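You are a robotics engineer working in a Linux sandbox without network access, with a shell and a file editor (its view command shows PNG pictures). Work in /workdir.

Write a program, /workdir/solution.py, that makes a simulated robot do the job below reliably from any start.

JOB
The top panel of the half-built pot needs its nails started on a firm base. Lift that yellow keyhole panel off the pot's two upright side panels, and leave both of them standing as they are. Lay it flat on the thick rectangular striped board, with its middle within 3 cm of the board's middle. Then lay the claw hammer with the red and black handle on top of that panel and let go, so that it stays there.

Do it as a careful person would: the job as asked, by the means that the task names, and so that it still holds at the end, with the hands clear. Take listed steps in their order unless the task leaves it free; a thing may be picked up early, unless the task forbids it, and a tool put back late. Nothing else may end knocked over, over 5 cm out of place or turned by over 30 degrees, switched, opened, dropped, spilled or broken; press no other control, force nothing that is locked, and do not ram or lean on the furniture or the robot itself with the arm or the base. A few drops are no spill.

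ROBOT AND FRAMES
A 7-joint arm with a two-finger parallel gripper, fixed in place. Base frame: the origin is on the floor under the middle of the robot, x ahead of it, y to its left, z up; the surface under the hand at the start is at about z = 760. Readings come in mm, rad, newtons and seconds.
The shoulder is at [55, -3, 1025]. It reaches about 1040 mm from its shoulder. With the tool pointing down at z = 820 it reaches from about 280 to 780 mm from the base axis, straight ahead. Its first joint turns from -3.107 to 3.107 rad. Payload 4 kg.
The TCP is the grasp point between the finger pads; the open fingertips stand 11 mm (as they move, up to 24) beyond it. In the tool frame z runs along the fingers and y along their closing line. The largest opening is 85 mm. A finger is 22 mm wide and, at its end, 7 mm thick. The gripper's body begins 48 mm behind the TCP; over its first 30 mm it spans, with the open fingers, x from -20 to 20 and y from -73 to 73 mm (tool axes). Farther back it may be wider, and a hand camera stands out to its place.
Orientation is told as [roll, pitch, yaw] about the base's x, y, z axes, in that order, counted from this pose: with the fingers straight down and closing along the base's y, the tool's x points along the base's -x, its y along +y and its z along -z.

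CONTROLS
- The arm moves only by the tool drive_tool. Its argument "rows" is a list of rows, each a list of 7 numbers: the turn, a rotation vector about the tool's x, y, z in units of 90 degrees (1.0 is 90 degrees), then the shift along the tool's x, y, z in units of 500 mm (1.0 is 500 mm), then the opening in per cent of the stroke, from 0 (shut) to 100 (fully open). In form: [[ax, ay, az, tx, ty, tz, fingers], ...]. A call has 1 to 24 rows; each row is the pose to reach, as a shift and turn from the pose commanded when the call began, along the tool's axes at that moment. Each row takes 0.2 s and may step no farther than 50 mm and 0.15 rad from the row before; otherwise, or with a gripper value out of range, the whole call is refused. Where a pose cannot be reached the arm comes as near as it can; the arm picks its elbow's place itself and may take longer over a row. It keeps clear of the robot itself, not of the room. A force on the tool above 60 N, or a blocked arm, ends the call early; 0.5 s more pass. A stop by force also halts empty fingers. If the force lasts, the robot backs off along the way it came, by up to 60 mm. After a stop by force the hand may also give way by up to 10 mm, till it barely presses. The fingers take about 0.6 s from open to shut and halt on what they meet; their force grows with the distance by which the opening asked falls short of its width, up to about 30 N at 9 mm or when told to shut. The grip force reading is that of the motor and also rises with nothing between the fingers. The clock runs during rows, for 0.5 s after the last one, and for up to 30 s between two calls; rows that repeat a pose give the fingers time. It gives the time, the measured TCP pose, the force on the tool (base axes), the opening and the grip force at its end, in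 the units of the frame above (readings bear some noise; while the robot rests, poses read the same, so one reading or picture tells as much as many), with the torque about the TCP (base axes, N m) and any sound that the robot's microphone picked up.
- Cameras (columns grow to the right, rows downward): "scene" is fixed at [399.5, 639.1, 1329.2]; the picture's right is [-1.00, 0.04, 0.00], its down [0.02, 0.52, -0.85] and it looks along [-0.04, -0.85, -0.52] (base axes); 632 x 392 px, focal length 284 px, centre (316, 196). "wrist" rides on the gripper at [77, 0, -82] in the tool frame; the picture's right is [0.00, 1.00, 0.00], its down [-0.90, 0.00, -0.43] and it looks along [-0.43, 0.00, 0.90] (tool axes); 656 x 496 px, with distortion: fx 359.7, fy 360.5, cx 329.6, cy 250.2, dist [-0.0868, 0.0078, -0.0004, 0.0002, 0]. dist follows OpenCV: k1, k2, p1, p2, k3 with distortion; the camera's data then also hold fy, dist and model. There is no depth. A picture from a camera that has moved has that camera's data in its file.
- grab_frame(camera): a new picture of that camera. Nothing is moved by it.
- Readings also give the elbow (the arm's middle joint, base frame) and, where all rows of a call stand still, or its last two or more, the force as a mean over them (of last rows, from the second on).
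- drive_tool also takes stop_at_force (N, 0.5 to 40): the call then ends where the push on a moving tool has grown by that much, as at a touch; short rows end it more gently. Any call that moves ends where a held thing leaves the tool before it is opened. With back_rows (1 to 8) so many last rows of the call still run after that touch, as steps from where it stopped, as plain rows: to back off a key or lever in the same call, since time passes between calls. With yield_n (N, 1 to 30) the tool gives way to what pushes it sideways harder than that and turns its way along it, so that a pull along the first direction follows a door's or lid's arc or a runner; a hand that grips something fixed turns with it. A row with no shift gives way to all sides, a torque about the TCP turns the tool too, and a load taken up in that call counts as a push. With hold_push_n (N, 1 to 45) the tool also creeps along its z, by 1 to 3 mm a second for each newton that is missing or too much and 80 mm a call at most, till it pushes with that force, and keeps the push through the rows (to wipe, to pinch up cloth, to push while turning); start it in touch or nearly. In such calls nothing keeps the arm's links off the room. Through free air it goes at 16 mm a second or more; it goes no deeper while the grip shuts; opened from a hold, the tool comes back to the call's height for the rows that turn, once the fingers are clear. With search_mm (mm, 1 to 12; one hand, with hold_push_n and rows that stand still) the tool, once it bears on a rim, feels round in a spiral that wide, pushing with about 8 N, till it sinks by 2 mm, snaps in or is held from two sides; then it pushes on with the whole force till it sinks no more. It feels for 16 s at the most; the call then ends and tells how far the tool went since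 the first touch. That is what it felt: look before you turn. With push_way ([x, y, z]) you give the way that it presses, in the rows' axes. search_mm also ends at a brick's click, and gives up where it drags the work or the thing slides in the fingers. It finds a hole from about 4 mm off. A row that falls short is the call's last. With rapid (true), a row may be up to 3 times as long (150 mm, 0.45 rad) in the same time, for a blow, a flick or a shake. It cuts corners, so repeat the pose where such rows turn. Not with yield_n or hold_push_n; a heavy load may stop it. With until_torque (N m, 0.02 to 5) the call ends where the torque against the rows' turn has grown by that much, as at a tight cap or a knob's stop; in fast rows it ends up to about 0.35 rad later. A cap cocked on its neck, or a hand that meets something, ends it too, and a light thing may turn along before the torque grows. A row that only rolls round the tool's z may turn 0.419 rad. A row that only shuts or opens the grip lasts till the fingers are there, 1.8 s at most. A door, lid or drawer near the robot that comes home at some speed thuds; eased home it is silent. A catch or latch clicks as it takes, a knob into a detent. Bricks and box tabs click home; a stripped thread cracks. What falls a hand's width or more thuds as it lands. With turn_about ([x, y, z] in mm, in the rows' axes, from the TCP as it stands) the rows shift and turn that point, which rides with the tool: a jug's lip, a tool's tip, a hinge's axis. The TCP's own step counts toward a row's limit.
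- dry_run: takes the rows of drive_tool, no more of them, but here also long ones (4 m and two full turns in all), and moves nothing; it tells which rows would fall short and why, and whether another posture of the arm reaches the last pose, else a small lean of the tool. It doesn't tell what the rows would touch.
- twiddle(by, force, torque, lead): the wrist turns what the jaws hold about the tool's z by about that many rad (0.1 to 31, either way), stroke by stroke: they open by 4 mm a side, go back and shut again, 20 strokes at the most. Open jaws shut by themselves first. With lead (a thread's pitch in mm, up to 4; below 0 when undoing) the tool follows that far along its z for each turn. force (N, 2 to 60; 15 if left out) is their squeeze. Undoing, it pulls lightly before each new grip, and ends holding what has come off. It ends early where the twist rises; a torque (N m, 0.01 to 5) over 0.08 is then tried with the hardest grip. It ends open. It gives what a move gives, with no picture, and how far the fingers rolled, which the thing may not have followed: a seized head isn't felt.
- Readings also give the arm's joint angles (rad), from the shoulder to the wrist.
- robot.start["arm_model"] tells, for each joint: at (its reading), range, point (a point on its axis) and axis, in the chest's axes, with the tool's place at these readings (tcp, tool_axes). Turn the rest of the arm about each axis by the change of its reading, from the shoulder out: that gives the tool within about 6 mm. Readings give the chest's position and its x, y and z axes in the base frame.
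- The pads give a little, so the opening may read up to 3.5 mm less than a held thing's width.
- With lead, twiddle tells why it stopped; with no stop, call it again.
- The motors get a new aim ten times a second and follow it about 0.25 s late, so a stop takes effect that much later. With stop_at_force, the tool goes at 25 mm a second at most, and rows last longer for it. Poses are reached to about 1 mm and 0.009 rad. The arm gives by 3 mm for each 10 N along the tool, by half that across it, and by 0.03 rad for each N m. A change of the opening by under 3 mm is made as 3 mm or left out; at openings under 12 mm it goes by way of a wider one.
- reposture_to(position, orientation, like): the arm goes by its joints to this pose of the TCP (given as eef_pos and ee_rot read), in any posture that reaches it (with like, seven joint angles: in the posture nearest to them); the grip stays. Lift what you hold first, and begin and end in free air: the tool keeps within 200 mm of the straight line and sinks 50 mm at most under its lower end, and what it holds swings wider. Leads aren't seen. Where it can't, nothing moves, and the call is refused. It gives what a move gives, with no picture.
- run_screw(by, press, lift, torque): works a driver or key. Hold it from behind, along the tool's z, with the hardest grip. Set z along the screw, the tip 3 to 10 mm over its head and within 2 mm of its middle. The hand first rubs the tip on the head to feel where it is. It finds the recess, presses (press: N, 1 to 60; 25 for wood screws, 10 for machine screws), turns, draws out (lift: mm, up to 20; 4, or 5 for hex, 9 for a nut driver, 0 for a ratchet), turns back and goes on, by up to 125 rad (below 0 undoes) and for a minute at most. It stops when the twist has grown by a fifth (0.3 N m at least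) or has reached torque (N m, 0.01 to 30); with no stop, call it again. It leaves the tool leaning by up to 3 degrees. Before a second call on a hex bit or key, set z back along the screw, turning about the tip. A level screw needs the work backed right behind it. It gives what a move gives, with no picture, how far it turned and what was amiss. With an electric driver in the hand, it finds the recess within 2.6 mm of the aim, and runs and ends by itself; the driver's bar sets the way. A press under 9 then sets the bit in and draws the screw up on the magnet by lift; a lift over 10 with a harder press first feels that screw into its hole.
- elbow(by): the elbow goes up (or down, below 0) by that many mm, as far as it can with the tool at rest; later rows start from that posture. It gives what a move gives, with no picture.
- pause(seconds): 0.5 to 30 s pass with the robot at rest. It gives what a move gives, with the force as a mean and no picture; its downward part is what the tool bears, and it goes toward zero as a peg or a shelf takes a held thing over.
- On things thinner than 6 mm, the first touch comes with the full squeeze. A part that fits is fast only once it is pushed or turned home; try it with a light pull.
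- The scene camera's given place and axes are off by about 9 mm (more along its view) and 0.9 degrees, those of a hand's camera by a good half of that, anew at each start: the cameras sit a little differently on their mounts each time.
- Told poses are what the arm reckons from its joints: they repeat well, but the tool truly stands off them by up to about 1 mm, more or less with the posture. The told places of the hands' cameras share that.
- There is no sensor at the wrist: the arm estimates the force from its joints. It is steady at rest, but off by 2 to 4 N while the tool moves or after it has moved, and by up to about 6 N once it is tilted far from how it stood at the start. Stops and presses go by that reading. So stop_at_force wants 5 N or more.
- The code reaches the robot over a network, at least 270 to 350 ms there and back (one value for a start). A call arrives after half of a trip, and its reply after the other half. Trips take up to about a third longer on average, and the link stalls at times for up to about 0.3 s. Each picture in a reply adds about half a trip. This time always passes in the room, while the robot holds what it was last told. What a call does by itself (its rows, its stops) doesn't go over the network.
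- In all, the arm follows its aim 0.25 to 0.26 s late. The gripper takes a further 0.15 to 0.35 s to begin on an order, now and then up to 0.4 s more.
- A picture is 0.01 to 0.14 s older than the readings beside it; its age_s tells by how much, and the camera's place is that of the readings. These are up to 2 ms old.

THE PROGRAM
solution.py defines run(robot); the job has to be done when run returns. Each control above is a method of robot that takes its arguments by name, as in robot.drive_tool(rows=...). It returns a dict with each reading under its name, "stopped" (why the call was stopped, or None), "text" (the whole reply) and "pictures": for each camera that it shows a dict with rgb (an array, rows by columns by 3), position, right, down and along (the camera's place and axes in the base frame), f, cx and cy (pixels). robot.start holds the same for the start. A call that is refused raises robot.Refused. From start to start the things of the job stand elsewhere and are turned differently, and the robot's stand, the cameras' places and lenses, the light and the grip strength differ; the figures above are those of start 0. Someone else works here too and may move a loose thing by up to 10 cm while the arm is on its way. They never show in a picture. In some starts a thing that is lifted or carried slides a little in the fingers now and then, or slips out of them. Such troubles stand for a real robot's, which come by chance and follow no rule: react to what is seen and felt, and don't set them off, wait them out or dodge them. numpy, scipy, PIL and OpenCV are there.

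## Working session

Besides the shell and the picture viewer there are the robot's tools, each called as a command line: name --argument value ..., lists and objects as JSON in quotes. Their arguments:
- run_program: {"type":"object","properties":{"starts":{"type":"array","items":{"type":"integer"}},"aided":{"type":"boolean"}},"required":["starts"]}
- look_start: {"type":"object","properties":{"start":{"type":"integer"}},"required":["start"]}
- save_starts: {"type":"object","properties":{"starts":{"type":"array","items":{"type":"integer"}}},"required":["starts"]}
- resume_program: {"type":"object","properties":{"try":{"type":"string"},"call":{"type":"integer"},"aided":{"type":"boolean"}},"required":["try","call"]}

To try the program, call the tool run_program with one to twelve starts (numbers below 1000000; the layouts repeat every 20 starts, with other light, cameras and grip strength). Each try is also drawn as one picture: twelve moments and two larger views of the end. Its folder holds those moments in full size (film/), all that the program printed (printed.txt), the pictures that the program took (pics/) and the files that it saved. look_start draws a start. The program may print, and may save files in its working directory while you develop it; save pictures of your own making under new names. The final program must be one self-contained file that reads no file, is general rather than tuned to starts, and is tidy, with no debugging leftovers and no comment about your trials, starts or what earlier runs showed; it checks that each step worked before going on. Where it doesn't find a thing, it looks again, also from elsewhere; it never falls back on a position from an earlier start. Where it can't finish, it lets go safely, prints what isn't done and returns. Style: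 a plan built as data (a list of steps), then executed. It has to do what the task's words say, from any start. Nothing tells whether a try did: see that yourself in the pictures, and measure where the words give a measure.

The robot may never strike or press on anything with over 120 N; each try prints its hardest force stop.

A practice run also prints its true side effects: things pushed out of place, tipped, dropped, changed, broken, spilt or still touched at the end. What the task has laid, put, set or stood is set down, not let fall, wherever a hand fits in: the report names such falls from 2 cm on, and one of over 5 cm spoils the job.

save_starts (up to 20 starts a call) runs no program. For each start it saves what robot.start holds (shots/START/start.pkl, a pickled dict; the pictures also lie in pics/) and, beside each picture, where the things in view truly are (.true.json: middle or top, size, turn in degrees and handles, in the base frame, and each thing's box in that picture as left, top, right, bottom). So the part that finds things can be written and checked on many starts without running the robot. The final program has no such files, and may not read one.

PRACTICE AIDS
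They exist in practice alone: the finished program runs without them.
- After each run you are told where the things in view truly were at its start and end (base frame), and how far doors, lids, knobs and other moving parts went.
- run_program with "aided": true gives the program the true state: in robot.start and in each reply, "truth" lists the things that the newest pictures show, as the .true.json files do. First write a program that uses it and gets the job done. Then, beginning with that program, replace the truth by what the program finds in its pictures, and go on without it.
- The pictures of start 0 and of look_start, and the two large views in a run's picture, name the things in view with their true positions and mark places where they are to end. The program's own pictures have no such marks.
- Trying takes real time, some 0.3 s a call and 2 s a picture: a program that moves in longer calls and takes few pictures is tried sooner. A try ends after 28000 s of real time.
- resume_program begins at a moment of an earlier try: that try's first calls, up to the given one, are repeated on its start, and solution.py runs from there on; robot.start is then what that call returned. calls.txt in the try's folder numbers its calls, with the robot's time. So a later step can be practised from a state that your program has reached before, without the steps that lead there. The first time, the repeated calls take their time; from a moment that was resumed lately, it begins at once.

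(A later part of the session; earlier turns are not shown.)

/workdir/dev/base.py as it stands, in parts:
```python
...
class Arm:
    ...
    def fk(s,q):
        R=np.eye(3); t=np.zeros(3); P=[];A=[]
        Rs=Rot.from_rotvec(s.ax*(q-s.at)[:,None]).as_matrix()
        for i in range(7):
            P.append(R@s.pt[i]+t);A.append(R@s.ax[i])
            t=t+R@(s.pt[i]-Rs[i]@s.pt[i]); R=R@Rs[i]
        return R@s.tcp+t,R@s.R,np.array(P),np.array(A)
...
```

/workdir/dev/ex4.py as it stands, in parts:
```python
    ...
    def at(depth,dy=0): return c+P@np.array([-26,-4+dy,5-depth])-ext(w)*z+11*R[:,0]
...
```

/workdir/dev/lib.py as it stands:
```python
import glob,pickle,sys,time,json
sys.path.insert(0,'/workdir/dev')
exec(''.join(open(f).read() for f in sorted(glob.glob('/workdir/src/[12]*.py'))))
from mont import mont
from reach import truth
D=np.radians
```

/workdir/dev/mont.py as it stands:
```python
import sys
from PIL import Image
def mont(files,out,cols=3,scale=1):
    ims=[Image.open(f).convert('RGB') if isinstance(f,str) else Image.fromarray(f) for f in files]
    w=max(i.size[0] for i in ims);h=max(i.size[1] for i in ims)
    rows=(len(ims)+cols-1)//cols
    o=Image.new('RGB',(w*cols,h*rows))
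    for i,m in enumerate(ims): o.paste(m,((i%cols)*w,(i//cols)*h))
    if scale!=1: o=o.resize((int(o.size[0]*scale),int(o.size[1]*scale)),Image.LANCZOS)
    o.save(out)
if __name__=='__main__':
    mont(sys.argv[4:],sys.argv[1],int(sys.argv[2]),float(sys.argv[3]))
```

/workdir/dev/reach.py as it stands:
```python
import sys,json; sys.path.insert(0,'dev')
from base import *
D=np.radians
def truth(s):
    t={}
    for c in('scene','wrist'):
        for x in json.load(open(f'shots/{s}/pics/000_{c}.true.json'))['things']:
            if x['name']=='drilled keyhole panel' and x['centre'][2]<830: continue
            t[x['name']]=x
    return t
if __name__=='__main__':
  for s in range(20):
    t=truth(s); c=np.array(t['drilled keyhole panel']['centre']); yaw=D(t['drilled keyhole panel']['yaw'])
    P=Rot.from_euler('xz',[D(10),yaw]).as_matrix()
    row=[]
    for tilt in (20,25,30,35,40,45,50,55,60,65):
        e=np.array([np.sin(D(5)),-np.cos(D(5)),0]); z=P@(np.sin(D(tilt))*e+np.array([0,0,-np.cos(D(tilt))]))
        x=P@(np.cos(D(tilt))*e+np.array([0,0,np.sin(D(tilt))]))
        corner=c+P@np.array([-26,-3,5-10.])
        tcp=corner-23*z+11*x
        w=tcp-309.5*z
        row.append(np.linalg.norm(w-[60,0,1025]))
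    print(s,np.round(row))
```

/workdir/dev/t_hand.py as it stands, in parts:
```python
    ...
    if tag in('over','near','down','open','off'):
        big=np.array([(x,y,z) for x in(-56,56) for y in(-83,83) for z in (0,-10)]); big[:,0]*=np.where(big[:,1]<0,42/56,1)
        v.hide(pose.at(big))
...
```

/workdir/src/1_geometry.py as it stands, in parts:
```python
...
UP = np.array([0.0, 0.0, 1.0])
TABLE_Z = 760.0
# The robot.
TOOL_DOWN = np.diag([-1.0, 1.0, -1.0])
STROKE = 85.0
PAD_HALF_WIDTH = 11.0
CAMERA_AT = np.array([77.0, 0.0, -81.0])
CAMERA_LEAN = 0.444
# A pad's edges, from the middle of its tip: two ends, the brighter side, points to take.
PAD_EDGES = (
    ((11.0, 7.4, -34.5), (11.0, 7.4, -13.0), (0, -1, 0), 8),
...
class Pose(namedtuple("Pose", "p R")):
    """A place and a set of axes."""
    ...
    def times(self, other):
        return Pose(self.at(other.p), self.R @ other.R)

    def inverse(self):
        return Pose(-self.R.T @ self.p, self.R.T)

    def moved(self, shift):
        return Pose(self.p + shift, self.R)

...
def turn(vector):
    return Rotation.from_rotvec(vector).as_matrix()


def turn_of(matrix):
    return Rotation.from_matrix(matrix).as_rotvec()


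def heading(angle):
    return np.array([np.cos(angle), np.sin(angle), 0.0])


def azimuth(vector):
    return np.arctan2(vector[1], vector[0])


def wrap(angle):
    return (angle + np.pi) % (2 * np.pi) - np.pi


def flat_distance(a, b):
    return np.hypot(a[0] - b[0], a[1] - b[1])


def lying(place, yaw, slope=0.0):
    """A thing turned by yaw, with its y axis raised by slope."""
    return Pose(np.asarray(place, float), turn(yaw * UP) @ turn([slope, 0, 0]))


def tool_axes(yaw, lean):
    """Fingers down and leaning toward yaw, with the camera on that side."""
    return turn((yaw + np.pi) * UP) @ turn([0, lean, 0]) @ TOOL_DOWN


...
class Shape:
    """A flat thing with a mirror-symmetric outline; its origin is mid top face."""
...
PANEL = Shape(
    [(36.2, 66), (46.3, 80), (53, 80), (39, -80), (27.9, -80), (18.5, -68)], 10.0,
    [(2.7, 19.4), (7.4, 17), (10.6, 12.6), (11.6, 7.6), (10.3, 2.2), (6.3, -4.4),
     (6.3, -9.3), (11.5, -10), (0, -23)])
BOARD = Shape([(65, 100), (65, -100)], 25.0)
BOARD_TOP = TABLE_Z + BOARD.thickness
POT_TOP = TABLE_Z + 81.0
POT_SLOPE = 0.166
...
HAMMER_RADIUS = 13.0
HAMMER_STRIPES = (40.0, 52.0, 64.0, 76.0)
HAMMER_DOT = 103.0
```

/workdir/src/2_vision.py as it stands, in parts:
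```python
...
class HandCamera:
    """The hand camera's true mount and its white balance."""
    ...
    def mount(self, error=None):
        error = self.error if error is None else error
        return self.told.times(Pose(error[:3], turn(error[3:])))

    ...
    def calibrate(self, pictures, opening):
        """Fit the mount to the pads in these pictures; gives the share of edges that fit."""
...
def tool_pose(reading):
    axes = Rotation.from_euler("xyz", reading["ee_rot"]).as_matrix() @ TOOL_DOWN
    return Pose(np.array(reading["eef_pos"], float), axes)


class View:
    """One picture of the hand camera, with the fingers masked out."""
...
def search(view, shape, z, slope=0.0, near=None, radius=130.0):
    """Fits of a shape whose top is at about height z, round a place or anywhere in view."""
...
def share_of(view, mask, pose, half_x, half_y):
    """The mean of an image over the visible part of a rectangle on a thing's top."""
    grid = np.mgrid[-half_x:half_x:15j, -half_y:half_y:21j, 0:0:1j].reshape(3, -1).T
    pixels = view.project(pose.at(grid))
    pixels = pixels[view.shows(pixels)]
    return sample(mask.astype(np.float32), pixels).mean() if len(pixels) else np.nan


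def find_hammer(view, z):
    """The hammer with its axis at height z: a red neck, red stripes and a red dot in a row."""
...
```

View /tmp/m.png

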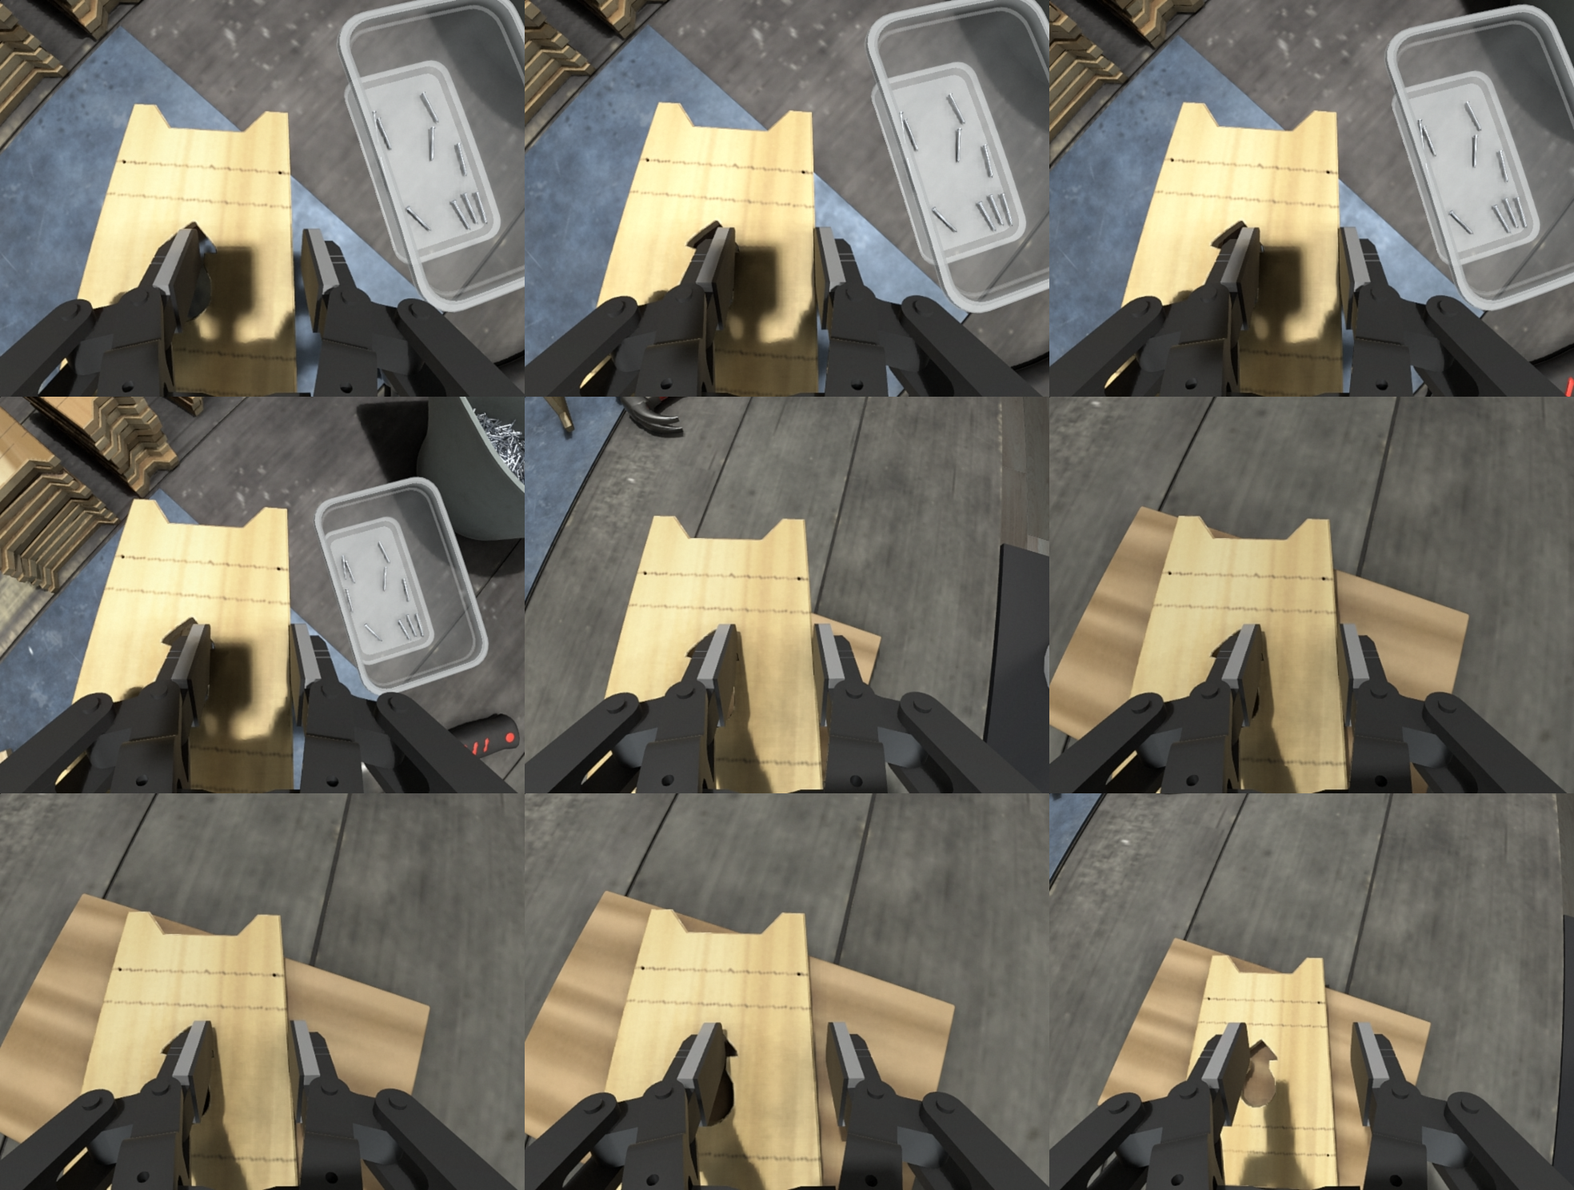

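```bash
cd /workdir && sed -i 's/for z in (0,-10)\]); big/for z in (0.,-10)]); big/' dev/t_hand.py && python dev/t_hand.py | tail -32
```

```text
0.8333333333333334 [ 6.200e+00  4.792e+00 -2.710e+00  1.000e-03  2.000e-03  4.000e-03]
45 [ 811.8 -176.5  836.6] [37.9  9.7] 1.00 0.52 corners [array([ -4.2,  -3.8, -10.3]), array([-49.5,  -7.4, -10.1])]
shut [ 813.1 -175.1  837.4] [38.   9.6] 1.00 0.35 corners [array([-10. ,  -4.8, -11.8]), array([-45.5,  -8. , -11.9])]
up10 [ 814.1 -176.6  848.1] [38.   9.5] 1.00 0.35 corners [array([-10. ,  -4.8, -11.8]), array([-45.5,  -8. , -11.8])]
up80 [ 822.4 -187.5  925.8] [38.1  9.6] 1.00 0.35 corners [array([-10. ,  -4.8, -11.8]), array([-45.5,  -7.8, -11.8])]
over [407.5  87.9 907.6] [12.4  1.2] 1.00 0.33 corners [array([-10.5, -10.2,  -9.4]), array([-45.2, -11.8,  -9.8])]
   board [399.6  85.9 785. ] 90.0 0.00 0.05
   board [381.6 109.9 785. ] 168.0 0.00 0.05
   board [363.6 121.9 785. ] 0.0 0.00 0.05
   board [333.6 133.9 785. ] 18.0 0.00 0.05
near [408.2  86.9 800.5] [12.4  1.2] 1.00 0.33 corners [array([-10.4, -10.1,  -9.3]), array([-45.1, -11.7,  -9.6])]
   board [407.9  80.7 785. ] 85.3 1.00 0.35
   board [445.6 112.6 785. ] -4.6 1.00 0.20
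   board [445.6 112.6 785. ] 175.4 1.00 0.20
   board [405.2  48.5 785. ] 85.2 0.31 0.66
down [407.9  87.6 790.3] [12.1  0.8] 1.00 0.33 corners [array([-10.6, -10.1,  -9.2]), array([-45.3, -11.9,  -9.8])]
   board [407.9  80.7 785. ] 85.3 0.84 0.34
   board [445.6 112.6 785. ] -4.6 1.00 0.18
   board [374.7 118.6 785. ] 175.3 1.00 0.17
   board [403.6  38.  785. ] 84.3 0.27 0.69
open [407.8  87.7 789.8] [12.5  0.4] 1.00 0.51 corners [array([-5.4, -8.4, -8.4]), array([-50.8, -10.4,  -8.4])]
   board [407.8  81.  785. ] 85.3 0.95 0.33
   board [445.4 112.9 785. ] -4.6 1.00 0.17
   board [374.8 118.9 785. ] 175.3 1.00 0.16
   board [403.7  37.8 785. ] 84.6 0.27 0.69
off [408.2  87.3 789.5] [12.6  0.4] 0.95 0.55 corners [array([-6. , -8.9, 52.1]), array([-51.5, -10.5,  52.1])]
   board [407.7  80.8 785. ] 85.3 1.00 0.38
   board [445.4 112.8 785. ] 175.4 0.97 0.23
   board [445.4 112.8 785. ] -4.6 0.97 0.23
   board [405.3  51.4 785. ] 85.2 0.32 0.61
```

View /tmp/m.png

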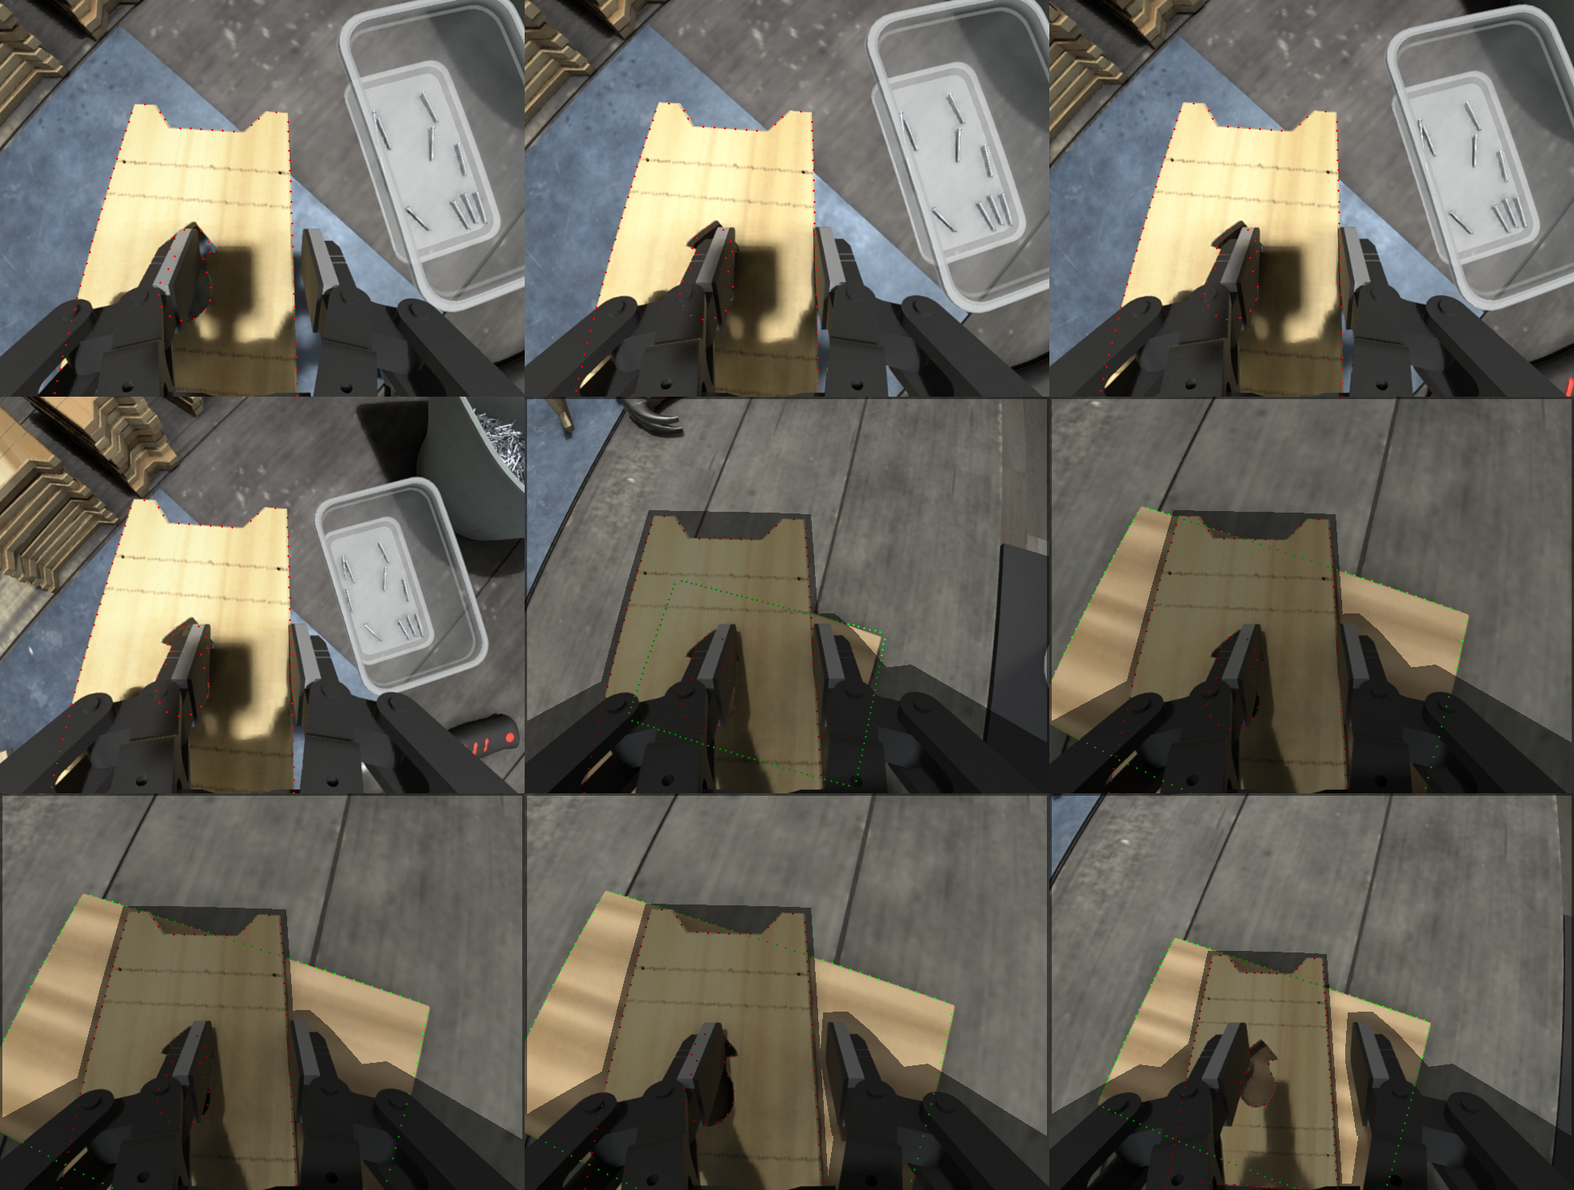

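```bash
cd /workdir && cat > dev/t_lay.py <<'EOF'
exec(open('dev/lib.py').read())
for s in range(20):
    T=truth(s); st=pickle.load(open(f'shots/{s}/start.pkl','rb'))
    c=np.array(T['drilled keyhole panel']['centre']); P=lying(c,D(T['drilled keyhole panel']['yaw']-38))
    def f(n):
        if n not in T: return '-'
        p=np.array(T[n]['centre']); q=P.inverse().at(p)
        return '(%4.0f,%4.0f)r%3.0f y%4.0f rel(%4.0f,%4.0f)'%(p[0],p[1],np.hypot(*p[:2]),T[n]['yaw'],q[0],q[1])
    print(s,'P(%4.0f,%4.0f) y%3.0f'%(c[0],c[1],T['drilled keyhole panel']['yaw']),'B',f('scrap board'),'H',f('claw hammer'),'start',np.round(st['eef_pos']))
print(st['arm_model']['range'])
ims=[pickle.load(open(f'shots/{s}/start.pkl','rb'))['pictures']['scene']['rgb'] for s in (1,2,3,4,5,6,7,8,9,10,12,13)]
mont(ims,'/tmp/m.png',3,0.85)
EOF
python dev/t_lay.py
```

```text
0 P( 812,-177) y 38 B ( 468, 134)r487 y -94 rel(-344, 311) H ( 593,-238)r639 y-123 rel(-219, -61) start [ 240. -290. 1108.]
1 P( 812,-227) y 38 B ( 510, -35)r511 y  22 rel(-302, 192) H ( 593,-288)r659 y-123 rel(-219, -61) start [ 427.  187. 1005.]
2 P( 812,-177) y 38 B ( 455,  35)r456 y 114 rel(-357, 212) H ( 593,-238)r639 y-123 rel(-219, -61) start [ 415. -230. 1081.]
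3 P( 862,-127) y 38 B ( 579,  54)r582 y 163 rel(-283, 181) H ( 643,-188)r670 y-123 rel(-219, -61) start [ 460.  -12. 1018.]
4 P( 862,  23) y 38 B ( 569, 188)r599 y -70 rel(-293, 165) H ( 643, -38)r644 y-123 rel(-219, -61) start [ 482.  143. 1007.]
5 P( 812,-177) y 38 B ( 448, 100)r459 y 104 rel(-364, 277) H ( 593,-238)r639 y-123 rel(-219, -61) start [ 276. -368. 1071.]
6 P( 862,-227) y 38 B ( 598,-106)r607 y  91 rel(-264, 121) H ( 643,-288)r705 y-123 rel(-219, -61) start [ 297. -365. 1055.]
7 P( 862,-277) y 38 B ( 568,  45)r570 y  72 rel(-294, 322) H ( 643,-338)r726 y-123 rel(-219, -61) start [ 442. -128. 1040.]
8 P( 812,-327) y 38 B ( 501,-171)r529 y 115 rel(-311, 156) H ( 593,-388)r709 y-123 rel(-219, -61) start [ 454.   71. 1093.]
9 P( 862,-127) y 38 B ( 485,  16)r485 y  80 rel(-377, 143) H ( 643,-188)r670 y-123 rel(-219, -61) start [ 457.  -52. 1059.]
10 P( 862,-327) y 38 B ( 532,-119)r545 y 116 rel(-330, 208) H ( 643,-388)r751 y-123 rel(-219, -61) start [ 468.  -10. 1101.]
11 P( 812,-227) y 38 B ( 546,  84)r552 y -79 rel(-266, 311) H ( 593,-288)r659 y-123 rel(-219, -61) start [ 366. -306. 1088.]
12 P( 379,-841) y -7 B ( 280,-440)r522 y -60 rel(-354, 214) H ( 180,-729)r751 y-168 rel(-220, -62) start [ -18. -457. 1049.]
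13 P( 812, 273) y 38 B ( 533, 449)r697 y 153 rel(-279, 176) H ( 593, 212)r630 y-123 rel(-219, -61) start [ 273.  370. 1082.]
14 P( 812,-327) y 38 B ( 468, -35)r469 y -91 rel(-344, 292) H ( 593,-388)r709 y-123 rel(-219, -61) start [ 508. -193. 1024.]
15 P( 812,-177) y 38 B ( 540,  22)r540 y  27 rel(-272, 199) H ( 593,-238)r639 y-123 rel(-219, -61) start [ 284. -361. 1078.]
16 P( 862, -77) y 38 B ( 599, 107)r608 y-162 rel(-263, 184) H ( 643,-138)r658 y-123 rel(-219, -61) start [ 413.  339. 1079.]
17 P( 862,-277) y 38 B ( 578, -27)r579 y  80 rel(-284, 250) H ( 643,-338)r726 y-123 rel(-219, -61) start [ 413. -202. 1109.]
18 P( 862,-177) y 38 B ( 560,  51)r562 y  11 rel(-302, 228) H ( 643,-238)r686 y-123 rel(-219, -61) start [ 525.  140. 1088.]
19 P( 626,-593) y -7 B ( 651,-198)r680 y  36 rel(-262, 297) H ( 427,-481)r643 y-168 rel(-220, -62) start [ 423. -177. 1101.]
[[-3.05433, 3.05433], [-2.19911, 2.19911], [-3.05433, 3.05433], [0.03491, 2.53073], [-3.05433, 3.05433], [-2.04204, 2.04204], [-3.05433, 3.05433]]
```

View /tmp/m.png

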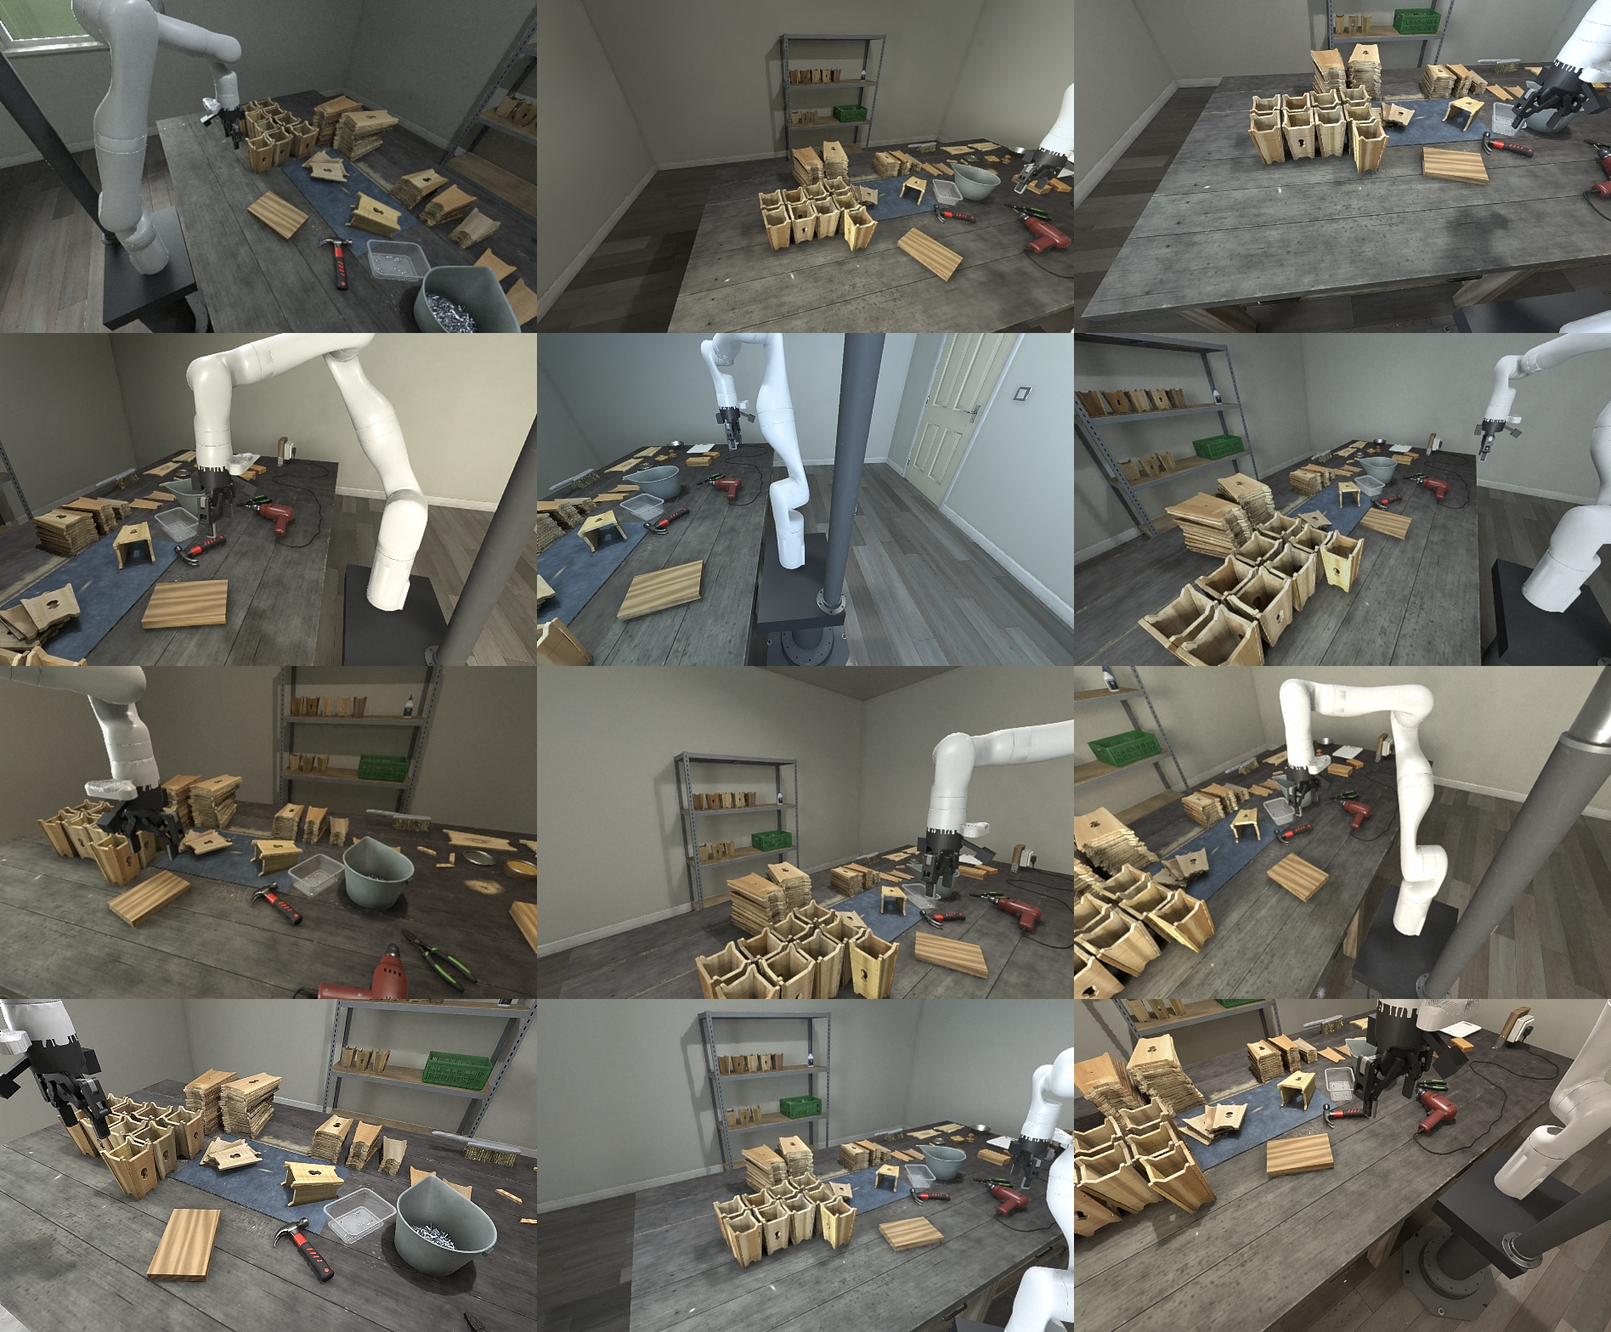

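```bash
cd /workdir && cat > dev/t_arm.py <<'EOF'
exec(open('dev/lib.py').read())
from base import Arm
for s in (0,5,12,13,19):
    st=pickle.load(open(f'shots/{s}/start.pkl','rb')); A=Arm(st)
    t,R,P,ax=A.fk(np.array(st['joint angles']))
    print(s,st['width'],P[0].round(1),P[1].round(1),'up',np.linalg.norm(P[3]-P[1]).round(1),'fore',np.linalg.norm(P[5]-P[3]).round(1),'wrist',(R.T@(P[5]-t)).round(1))
print(tool_axes(0,0.5).round(2))
for s in (1,2,3,4,5,6,7,8,10,12,13,19):
    st=pickle.load(open(f'shots/{s}/start.pkl','rb')); V=pickle.load(open(f'runs/005_start{s}/views.pkl','rb'))
    o=str(s)
    for pics in ([st['pictures']['wrist'],V[0][2]],[V[0][2],V[1][2]],[st['pictures']['wrist'],V[0][2],V[1][2]],[V[0][2],V[1][2],V[2][2],V[3][2]]):
        cam=HandCamera(st); q=cam.calibrate(pics,85.1); o+='  %.2f %s'%(q,cam.error[:3].round(1))
    print(o)
EOF
python dev/t_arm.py
```

```text
0 85.1 [ 59.9  -0.  896.5] [  55.3   -2.8 1024.9] up 420.7 fore 314.4 wrist [ 1.000e-01 -1.000e-01 -3.095e+02]
5 85.2 [6.000e+01 2.000e-01 8.963e+02] [  55.3   -2.5 1024.7] up 420.7 fore 314.4 wrist [ 2.000e-01 -1.000e-01 -3.095e+02]
12 85.1 [ 5.980e+01 -1.000e-01  8.964e+02] [ 5.4400e+01 -5.0000e-01  1.0248e+03] up 420.8 fore 314.4 wrist [ 2.000e-01 -0.000e+00 -3.095e+02]
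13 85.3 [ 60.2   0.  896.6] [  64.8   -2.8 1025. ] up 420.8 fore 314.4 wrist [-2.000e-01 -1.000e-01 -3.095e+02]
19 85.3 [ 60.2   0.  896.4] [  60.2   -5.4 1024.8] up 420.8 fore 314.4 wrist [ 2.000e-01 -1.000e-01 -3.095e+02]
[[ 0.88 -0.    0.48]
 [-0.   -1.   -0.  ]
 [ 0.48  0.   -0.88]]
1  0.98 [-2.   7.4  1.6]  0.94 [-2.   7.4  1.6]  0.97 [-2.   7.4  1.6]  0.93 [-2.   6.9  1.8]
2  0.87 [-0.3 -3.6 -5.2]  0.83 [-0.2 -3.7 -5.1]  0.86 [-0.3 -3.6 -5.1]  0.89 [-0.2 -4.9 -4.5]
3  0.88 [  3.4  -2.7 -10.6]  0.90 [  3.4  -3.1 -10.4]  0.90 [  3.5  -2.9 -10.5]  0.90 [  3.5  -3.6 -10.2]
4  0.95 [-0.7 -1.  -5.1]  0.92 [-0.7 -1.  -5. ]  0.94 [-0.7 -1.  -5. ]  0.94 [-0.7 -1.1 -5. ]
5  0.93 [-0.3  2.7  0.5]  0.89 [-0.3  2.5  0.7]  0.95 [-0.3  2.9  0.5]  0.86 [-0.4  0.9  1.4]
6  0.85 [-0.9  1.  -7.4]  0.81 [-1.   0.6 -7.2]  0.85 [-0.9  1.7 -7.7]  0.87 [-0.9  0.5 -7.2]
7  0.94 [  3.7   1.7 -11.7]  0.87 [  3.6   0.5 -11.1]  0.93 [  3.6   1.5 -11.6]  0.87 [  3.7   0.8 -11.4]
8  0.92 [-1.2 -6.2 -9.1]  0.86 [-1.1 -6.4 -9. ]  0.89 [-1.2 -6.3 -9.1]  0.88 [-1.1 -6.4 -9. ]
10  0.94 [-0.9 -2.2 -1.5]  0.94 [-1.  -2.2 -1.5]  0.94 [-0.9 -2.1 -1.5]  0.88 [-0.9 -2.4 -1.4]
12  0.89 [ 1.7 -1.4 -1.3]  0.85 [ 1.9 -1.8 -1.1]  0.88 [ 1.7 -1.4 -1.4]  0.86 [ 1.9 -1.8 -1.1]
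13  0.98 [  2.1  -4.2 -11.6]  0.96 [  2.   -4.3 -11.6]  0.97 [  2.1  -4.2 -11.6]  0.96 [  1.9  -4.4 -11.5]
19  0.97 [-4.   0.4 -1.3]  0.94 [-4.   0.2 -1.3]  0.99 [-4.   0.4 -1.4]  0.97 [-4.   0.2 -1.3]
```

```bash
cd /workdir && python - <<'EOF'
s=open('src/1_geometry.py').read()
s=s.replace('''TOOL_DOWN = np.diag([-1.0, 1.0, -1.0])
STROKE = 85.0
PAD_HALF_WIDTH = 11.0
CAMERA_AT = np.array([77.0, 0.0, -81.0])
CAMERA_LEAN = 0.444
''','''TOOL_DOWN = np.diag([-1.0, 1.0, -1.0])
SHOULDER = np.array([60.0, 0.0, 1025.0])
WRIST_LENGTH = 309.5
WRIST_NEAREST, WRIST_FARTHEST = 250.0, 730.0
STROKE = 85.0
PAD_HALF_WIDTH = 11.0
''')
s=s.replace('''BOARD = Shape([(65''','''PANEL_TAPER = 0.087
BOARD = Shape([(65''')
s=s.replace('''HAMMER_DOT = 103.0
''','''HAMMER_DOT = 103.0
HAMMER_PARTS = (box((-30, 122), (-19, 19), (-14, 15)), box((-60, -24), (-68, 68), (-14, 16)))
''')
s=s.replace('''def tool_axes(''','''def box(xs, ys, zs):
    return np.array([(x, y, z) for x in xs for y in ys for z in zs], float)


def tool_axes(''')
s=s.replace('''PANEL_TAPER = 0.087
''','''PANEL_TAPER = 0.087
PANEL_BODY = np.r_[box((-55, 55), (82,), (-10, 0)), box((-41, 41), (-82,), (-10, 0))]
''')
open('src/1_geometry.py','w').write(s)
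EOF
cat > src/3_motion.py <<'EOF'


# ---------------------------------------------------------------- moving

class Setback(Exception):
    """A step did not work; again names the step to go on from, if not the usual one."""

    def __init__(self, reason, again=None):
        super().__init__(reason)
        self.again = again


def wrist_of(tool):
    return tool.at([0, 0, -WRIST_LENGTH]) - SHOULDER


def swivel(tool):
    """How far the camera's side is turned from facing away from the robot."""
    return wrap(tool.yaw - azimuth(wrist_of(tool)))


def within_reach(tool, margin=0.0):
    """The pose, drawn in or pushed out as far as the arm needs."""
    x, y, z = wrist_of(tool)
    farthest = np.sqrt((WRIST_FARTHEST - margin) ** 2 - z ** 2)
    out = np.clip(np.hypot(x, y), WRIST_NEAREST + margin, farthest) - np.hypot(x, y)
    return tool.moved(out * heading(np.arctan2(y, x)))


def strain(tool):
    """Zero for a pose that the arm reaches with ease, else about the mm that are missing."""
    return flat_distance(within_reach(tool, 10.0).p, tool.p) + 100 * max(0, abs(swivel(tool)) - 2.4)


def gap(a, b):
    """The shift and the turn between two poses."""
    return np.linalg.norm(a.p - b.p), np.linalg.norm(turn_of(a.R.T @ b.R))


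def path_between(start, goal, step, eased=True):
    """Poses along a line, at most step mm apart, on which the camera never faces the robot."""
    swing = swivel(goal) - swivel(start) + wrap(azimuth(wrist_of(goal)) - azimuth(wrist_of(start)))
    lean = turn_of(turn(-swing * UP) @ goal.R @ start.R.T)

    def pose_at(time):
        way, turned = (np.sin(np.array([time, min(1.0, time / 0.8)]) * np.pi / 2) ** 2 if eased
                       else (time, time))
        return within_reach(Pose(start.p + way * (goal.p - start.p),
                                 turn(turned * swing * UP) @ turn(turned * lean) @ start.R))

    count = 1
    while True:
        path = [pose_at(time) for time in np.linspace(0, 1, count + 1)]
        excess = np.max([np.divide(gap(a, b), (step, 0.125)) for a, b in zip(path, path[1:])])
        if excess <= 1:
            return path[1:]
        count = int(np.ceil(count * excess))


class Hand:
    """The arm, its gripper and its camera."""

    def __init__(self, robot):
        self.robot = robot
        self.camera = HandCamera(robot.start)
        self.asked = STROKE
        self._note(robot.start)

    def _note(self, reply):
        self.pose, self.opening = tool_pose(reply), reply["width"]
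        return reply.get("stopped")

    def _follow(self, path, **options):
        """Drive through these poses; gives the reason if that was stopped."""
        base = self.pose
        for first in range(0, len(path), 24):
            part = path[first:first + 24]
            steps = [base.inverse().times(pose) for pose in part]
            rows = [[*turn_of(s.R) / (np.pi / 2), *s.p / 500, 100 * self.asked / STROKE] for s in steps]
            stopped = self._note(self.robot.drive_tool(rows=np.array(rows).tolist(), **options))
            if stopped:
                return stopped
            base = part[-1]
        return None

    @property
    def holding(self):
        return self.asked == 0 and self.opening > 12

    def grip(self, opening):
        self.asked = opening
        self._follow([self.pose] * 3)

    def glide(self, goal, step=40.0):
        """Move in a straight line through free air."""
        shift, angle = gap(self.pose, within_reach(goal))
        if shift < 0.3 and angle < 0.003:
            return
        loaded = self.holding
        path = path_between(self.pose, goal, min(step, 25.0) if loaded else step)
        stopped = self._follow(path + path[-1:])
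        if loaded and not self.holding:
            raise Setback("it slipped out of the fingers")
        shift, angle = gap(self.pose, path[-1])
        if shift > 6 or angle > 0.06:
            raise Setback(stopped or "the arm fell short of its aim")

    def travel(self, goal, height):
        """Rise to a height, cross over and sink to the goal."""
        for pose in (self.pose, goal):
            if pose.p[2] < height:
                self.glide(pose.moved((height - pose.p[2]) * UP))
        self.glide(goal, 15.0 if goal.p[2] < height else 40.0)

    def swing_to(self, goal):
        """Go there by the joints, into the posture with the elbow up."""
        goal = within_reach(goal)
        like = [azimuth(wrist_of(goal)), 0.5, 0.0, 1.5, 0.0, 0.9, 0.0]
        angles = Rotation.from_matrix(goal.R @ TOOL_DOWN).as_euler("xyz")
        self._note(self.robot.reposture_to(position=goal.p.tolist(), orientation=angles.tolist(),
                                           like=[float(angle) for angle in like]))

    def feel(self, goal, force=6.0):
        """Creep toward a pose until something is touched; gives the mm that remain."""
        self._follow(path_between(self.pose, goal, 1.3, eased=False), stop_at_force=force)
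        return gap(self.pose, goal)[0]

    def picture(self):
        return self.robot.grab_frame(camera="wrist")["pictures"]["wrist"]

    def look(self):
        view = View(self.picture(), self.camera, self.opening)
        self.pose = view.tool
        return view

    def viewpoint(self, target, height, axes, right=0.0):
        """The pose with these axes whose camera, so high over a target, has it clear of the fingers."""
        eye = Pose(np.zeros(3), axes).times(self.camera.mount())
        ray = eye.R @ [right, -0.22, 1.0]
        return Pose(target + ray * height / ray[2] - eye.p, axes)

    def vantage(self, target, height, swing=0.0):
        """A viewpoint that the arm reaches."""
        yaw = azimuth(target - SHOULDER) + swing
        return min((self.viewpoint(target, height, tool_axes(yaw, lean))
                    for lean in (0.3, 0.15, 0.45, 0.0, 0.6, 0.75)), key=strain)
EOF
cat >> src/2_vision.py <<'EOF'


def spot_pot(view, near=None):
    """A keyhole panel that rests, sloping, on the two side panels."""
    for fit in search(view, PANEL, POT_TOP, POT_SLOPE, near):
        if (fit.support > 0.75 and fit.seen > 0.6 and abs(fit.pose.p[2] - POT_TOP - 3) < 17
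                and abs(fit.pose.R[2, 1] - POT_SLOPE) < 0.08):
            return fit.pose
    return None


def spot_panel(view, near):
    """A keyhole panel round a place, be it on the board, on the bench or on the pot."""
    rests = ((BOARD_TOP + PANEL.thickness, 0.0), (TABLE_Z + PANEL.thickness, 0.0), (POT_TOP, POT_SLOPE))
    fits = [fit for z, slope in rests for fit in search(view, PANEL, z, slope, near, 150.0)
            if fit.support > 0.68 and fit.seen > 0.5 and fit.pose.tilt < 0.5]
    return max(fits, key=lambda fit: fit.support * np.sqrt(fit.seen)).pose if fits else None


def spot_board(view, near=None, least_seen=0.55):
    for fit in search(view, BOARD, BOARD_TOP, near=near):
        if fit.support > 0.7 and fit.seen > least_seen and share_of(view, view.wood, fit.pose, 58, 92) > 0.85:
            return fit.pose
    return None


def spot_hammer(view, near=None):
    """The hammer, on the bench or, if it looks that much larger, at the height of the laid panel."""
    heights = (TABLE_Z + HAMMER_RADIUS, LAID_TOP + HAMMER_RADIUS)
    found = [hit for hit in (find_hammer(view, z) for z in heights) if hit]
    return min(found, key=lambda hit: abs(hit[1] - 1))[0] if found else None
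EOF
sed -i 's/^POT_TOP = /LAID_TOP = BOARD_TOP + PANEL.thickness\nPOT_TOP = /' src/1_geometry.py
sed -i 's/rests = ((BOARD_TOP + PANEL.thickness, 0.0)/rests = ((LAID_TOP, 0.0)/' src/2_vision.py
python dev/t_find.py 1 7 12 13
```

```text
1 v0 P[d288 z791 sl6 s0.76/0.67] P[d290 z822 sl8 s0.71/0.59] B[d4 s1.00/0.90 w1.00] B[d45 s0.57/0.70 w0.93] B[d51 s0.52/0.79 w0.81] 1.1s
1 v1 
1 v2 P[d7 z849 sl8 s0.91/1.00] P[d264 z865 sl-3 s0.67/1.00] B[d3 s1.00/0.93 w1.00] B[d27 s0.61/0.80 w0.92] B[d29 s0.54/1.00 w0.86] 
1 v3 B[d4 s1.00/1.00 w1.00] B[d26 s0.55/1.00 w0.90] B[d32 s0.53/1.00 w0.86] H[[-0.  0.] -1.1 0.98] 
1 v6 H[[-1. -0.] -0.9 1.00] 
1 v7 B[d3 s1.00/1.00 w1.00] B[d22 s0.55/1.00 w0.90] B[d35 s0.52/1.00 w0.86] H[[2. 1.] -1.5 0.96] 
7 v0 B[d2 s0.98/1.00 w1.00] H[[2. 3.] -1.3 0.98] 1.2s
7 v1 P[d7 z853 sl9 s0.91/1.00] P[d265 z855 sl-2 s0.69/1.00] H[[3. 0.] -0.8 0.98] 
7 v2 P[d29 z810 sl-22 s0.64/0.57] H[[-4.  1.] -0.9 1.04] 
7 v3 P[d438 z896 sl-28 s0.75/0.65] P[d464 z887 sl-30 s0.69/0.61] P[d425 z845 sl13 s0.62/0.75] P[d103 z880 sl43 s0.61/0.62] B[d490 s0.63/0.36 w0.98] H[[-2.  3.] -1.1 1.03] 
7 v6 B[d443 s0.51/0.43 w0.99] H[[ 1. -0.] -0.8 1.00] 
7 v7 B[d1 s1.00/1.00 w1.00] B[d38 s0.52/1.00 w0.81] 
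12 v0 P[d429 z865 sl-6 s0.61/1.00] B[d2 s1.00/1.00 w1.00] B[d25 s0.55/1.00 w0.90] B[d37 s0.52/1.00 w0.86] B[d48 s0.57/0.70 w0.87] H[[-1.  2.] -1.0 1.02] 0.7s
12 v1 P[d8 z850 sl10 s0.92/0.74] P[d23 z844 sl9 s0.65/0.79] H[[-3.  1.] -1.0 1.02] 
12 v2 P[d7 z848 sl8 s0.88/1.00] P[d274 z855 sl-0 s0.66/1.00] B[d1 s1.00/1.00 w1.00] B[d22 s0.55/1.00 w0.90] B[d34 s0.52/1.00 w0.86] B[d51 s0.57/0.70 w0.80] H[[ 4. -1.] -1.1 0.96] 
12 v3 B[d1 s1.00/1.00 w1.00] B[d25 s0.55/1.00 w0.90] B[d29 s0.53/1.00 w0.88] H[[4. 1.] -1.3 0.98] 
12 v6 B[d416 s0.59/0.42 w0.87] B[d436 s0.53/0.48 w0.89] H[[ 1. -1.] -1.1 1.00] 
12 v7 B[d0 s1.00/1.00 w1.00] B[d26 s0.55/1.00 w0.90] B[d28 s0.53/1.00 w0.87] 
13 v0 P[d342 z850 sl-4 s0.61/1.00] B[d4 s1.00/1.00 w1.00] B[d29 s0.55/1.00 w0.90] B[d30 s0.53/1.00 w0.86] H[[-1. -2.] -0.8 1.00] 0.7s
13 v1 P[d299 z824 sl16 s0.64/1.00] P[d372 z867 sl2 s0.62/0.89] B[d3 s1.00/0.83 w1.00] 
13 v2 P[d2 z849 sl10 s1.00/1.00] P[d22 z853 sl11 s0.66/1.00] P[d305 z824 sl11 s0.60/0.86] B[d6 s0.95/0.76 w1.00] B[d36 s0.56/0.78 w0.84] B[d24 s0.56/0.74 w0.95] B[d56 s0.52/0.77 w0.67] H[[-2. -1.] -1.2 1.00] 
13 v3 P[d309 z842 sl1 s0.61/1.00] B[d7 s1.00/1.00 w1.00] B[d33 s0.52/1.00 w0.86] H[[-5.  0.] -1.8 1.02] 
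13 v6 B[d4 s1.00/0.67 w1.00] B[d47 s0.65/0.64 w0.78] H[[-2.  0.] -1.1 1.01] 
13 v7 B[d3 s1.00/1.00 w1.00] B[d24 s0.55/1.00 w0.90] B[d35 s0.53/1.00 w0.86] H[[ 2. -1.] -1.4 0.96] 
```

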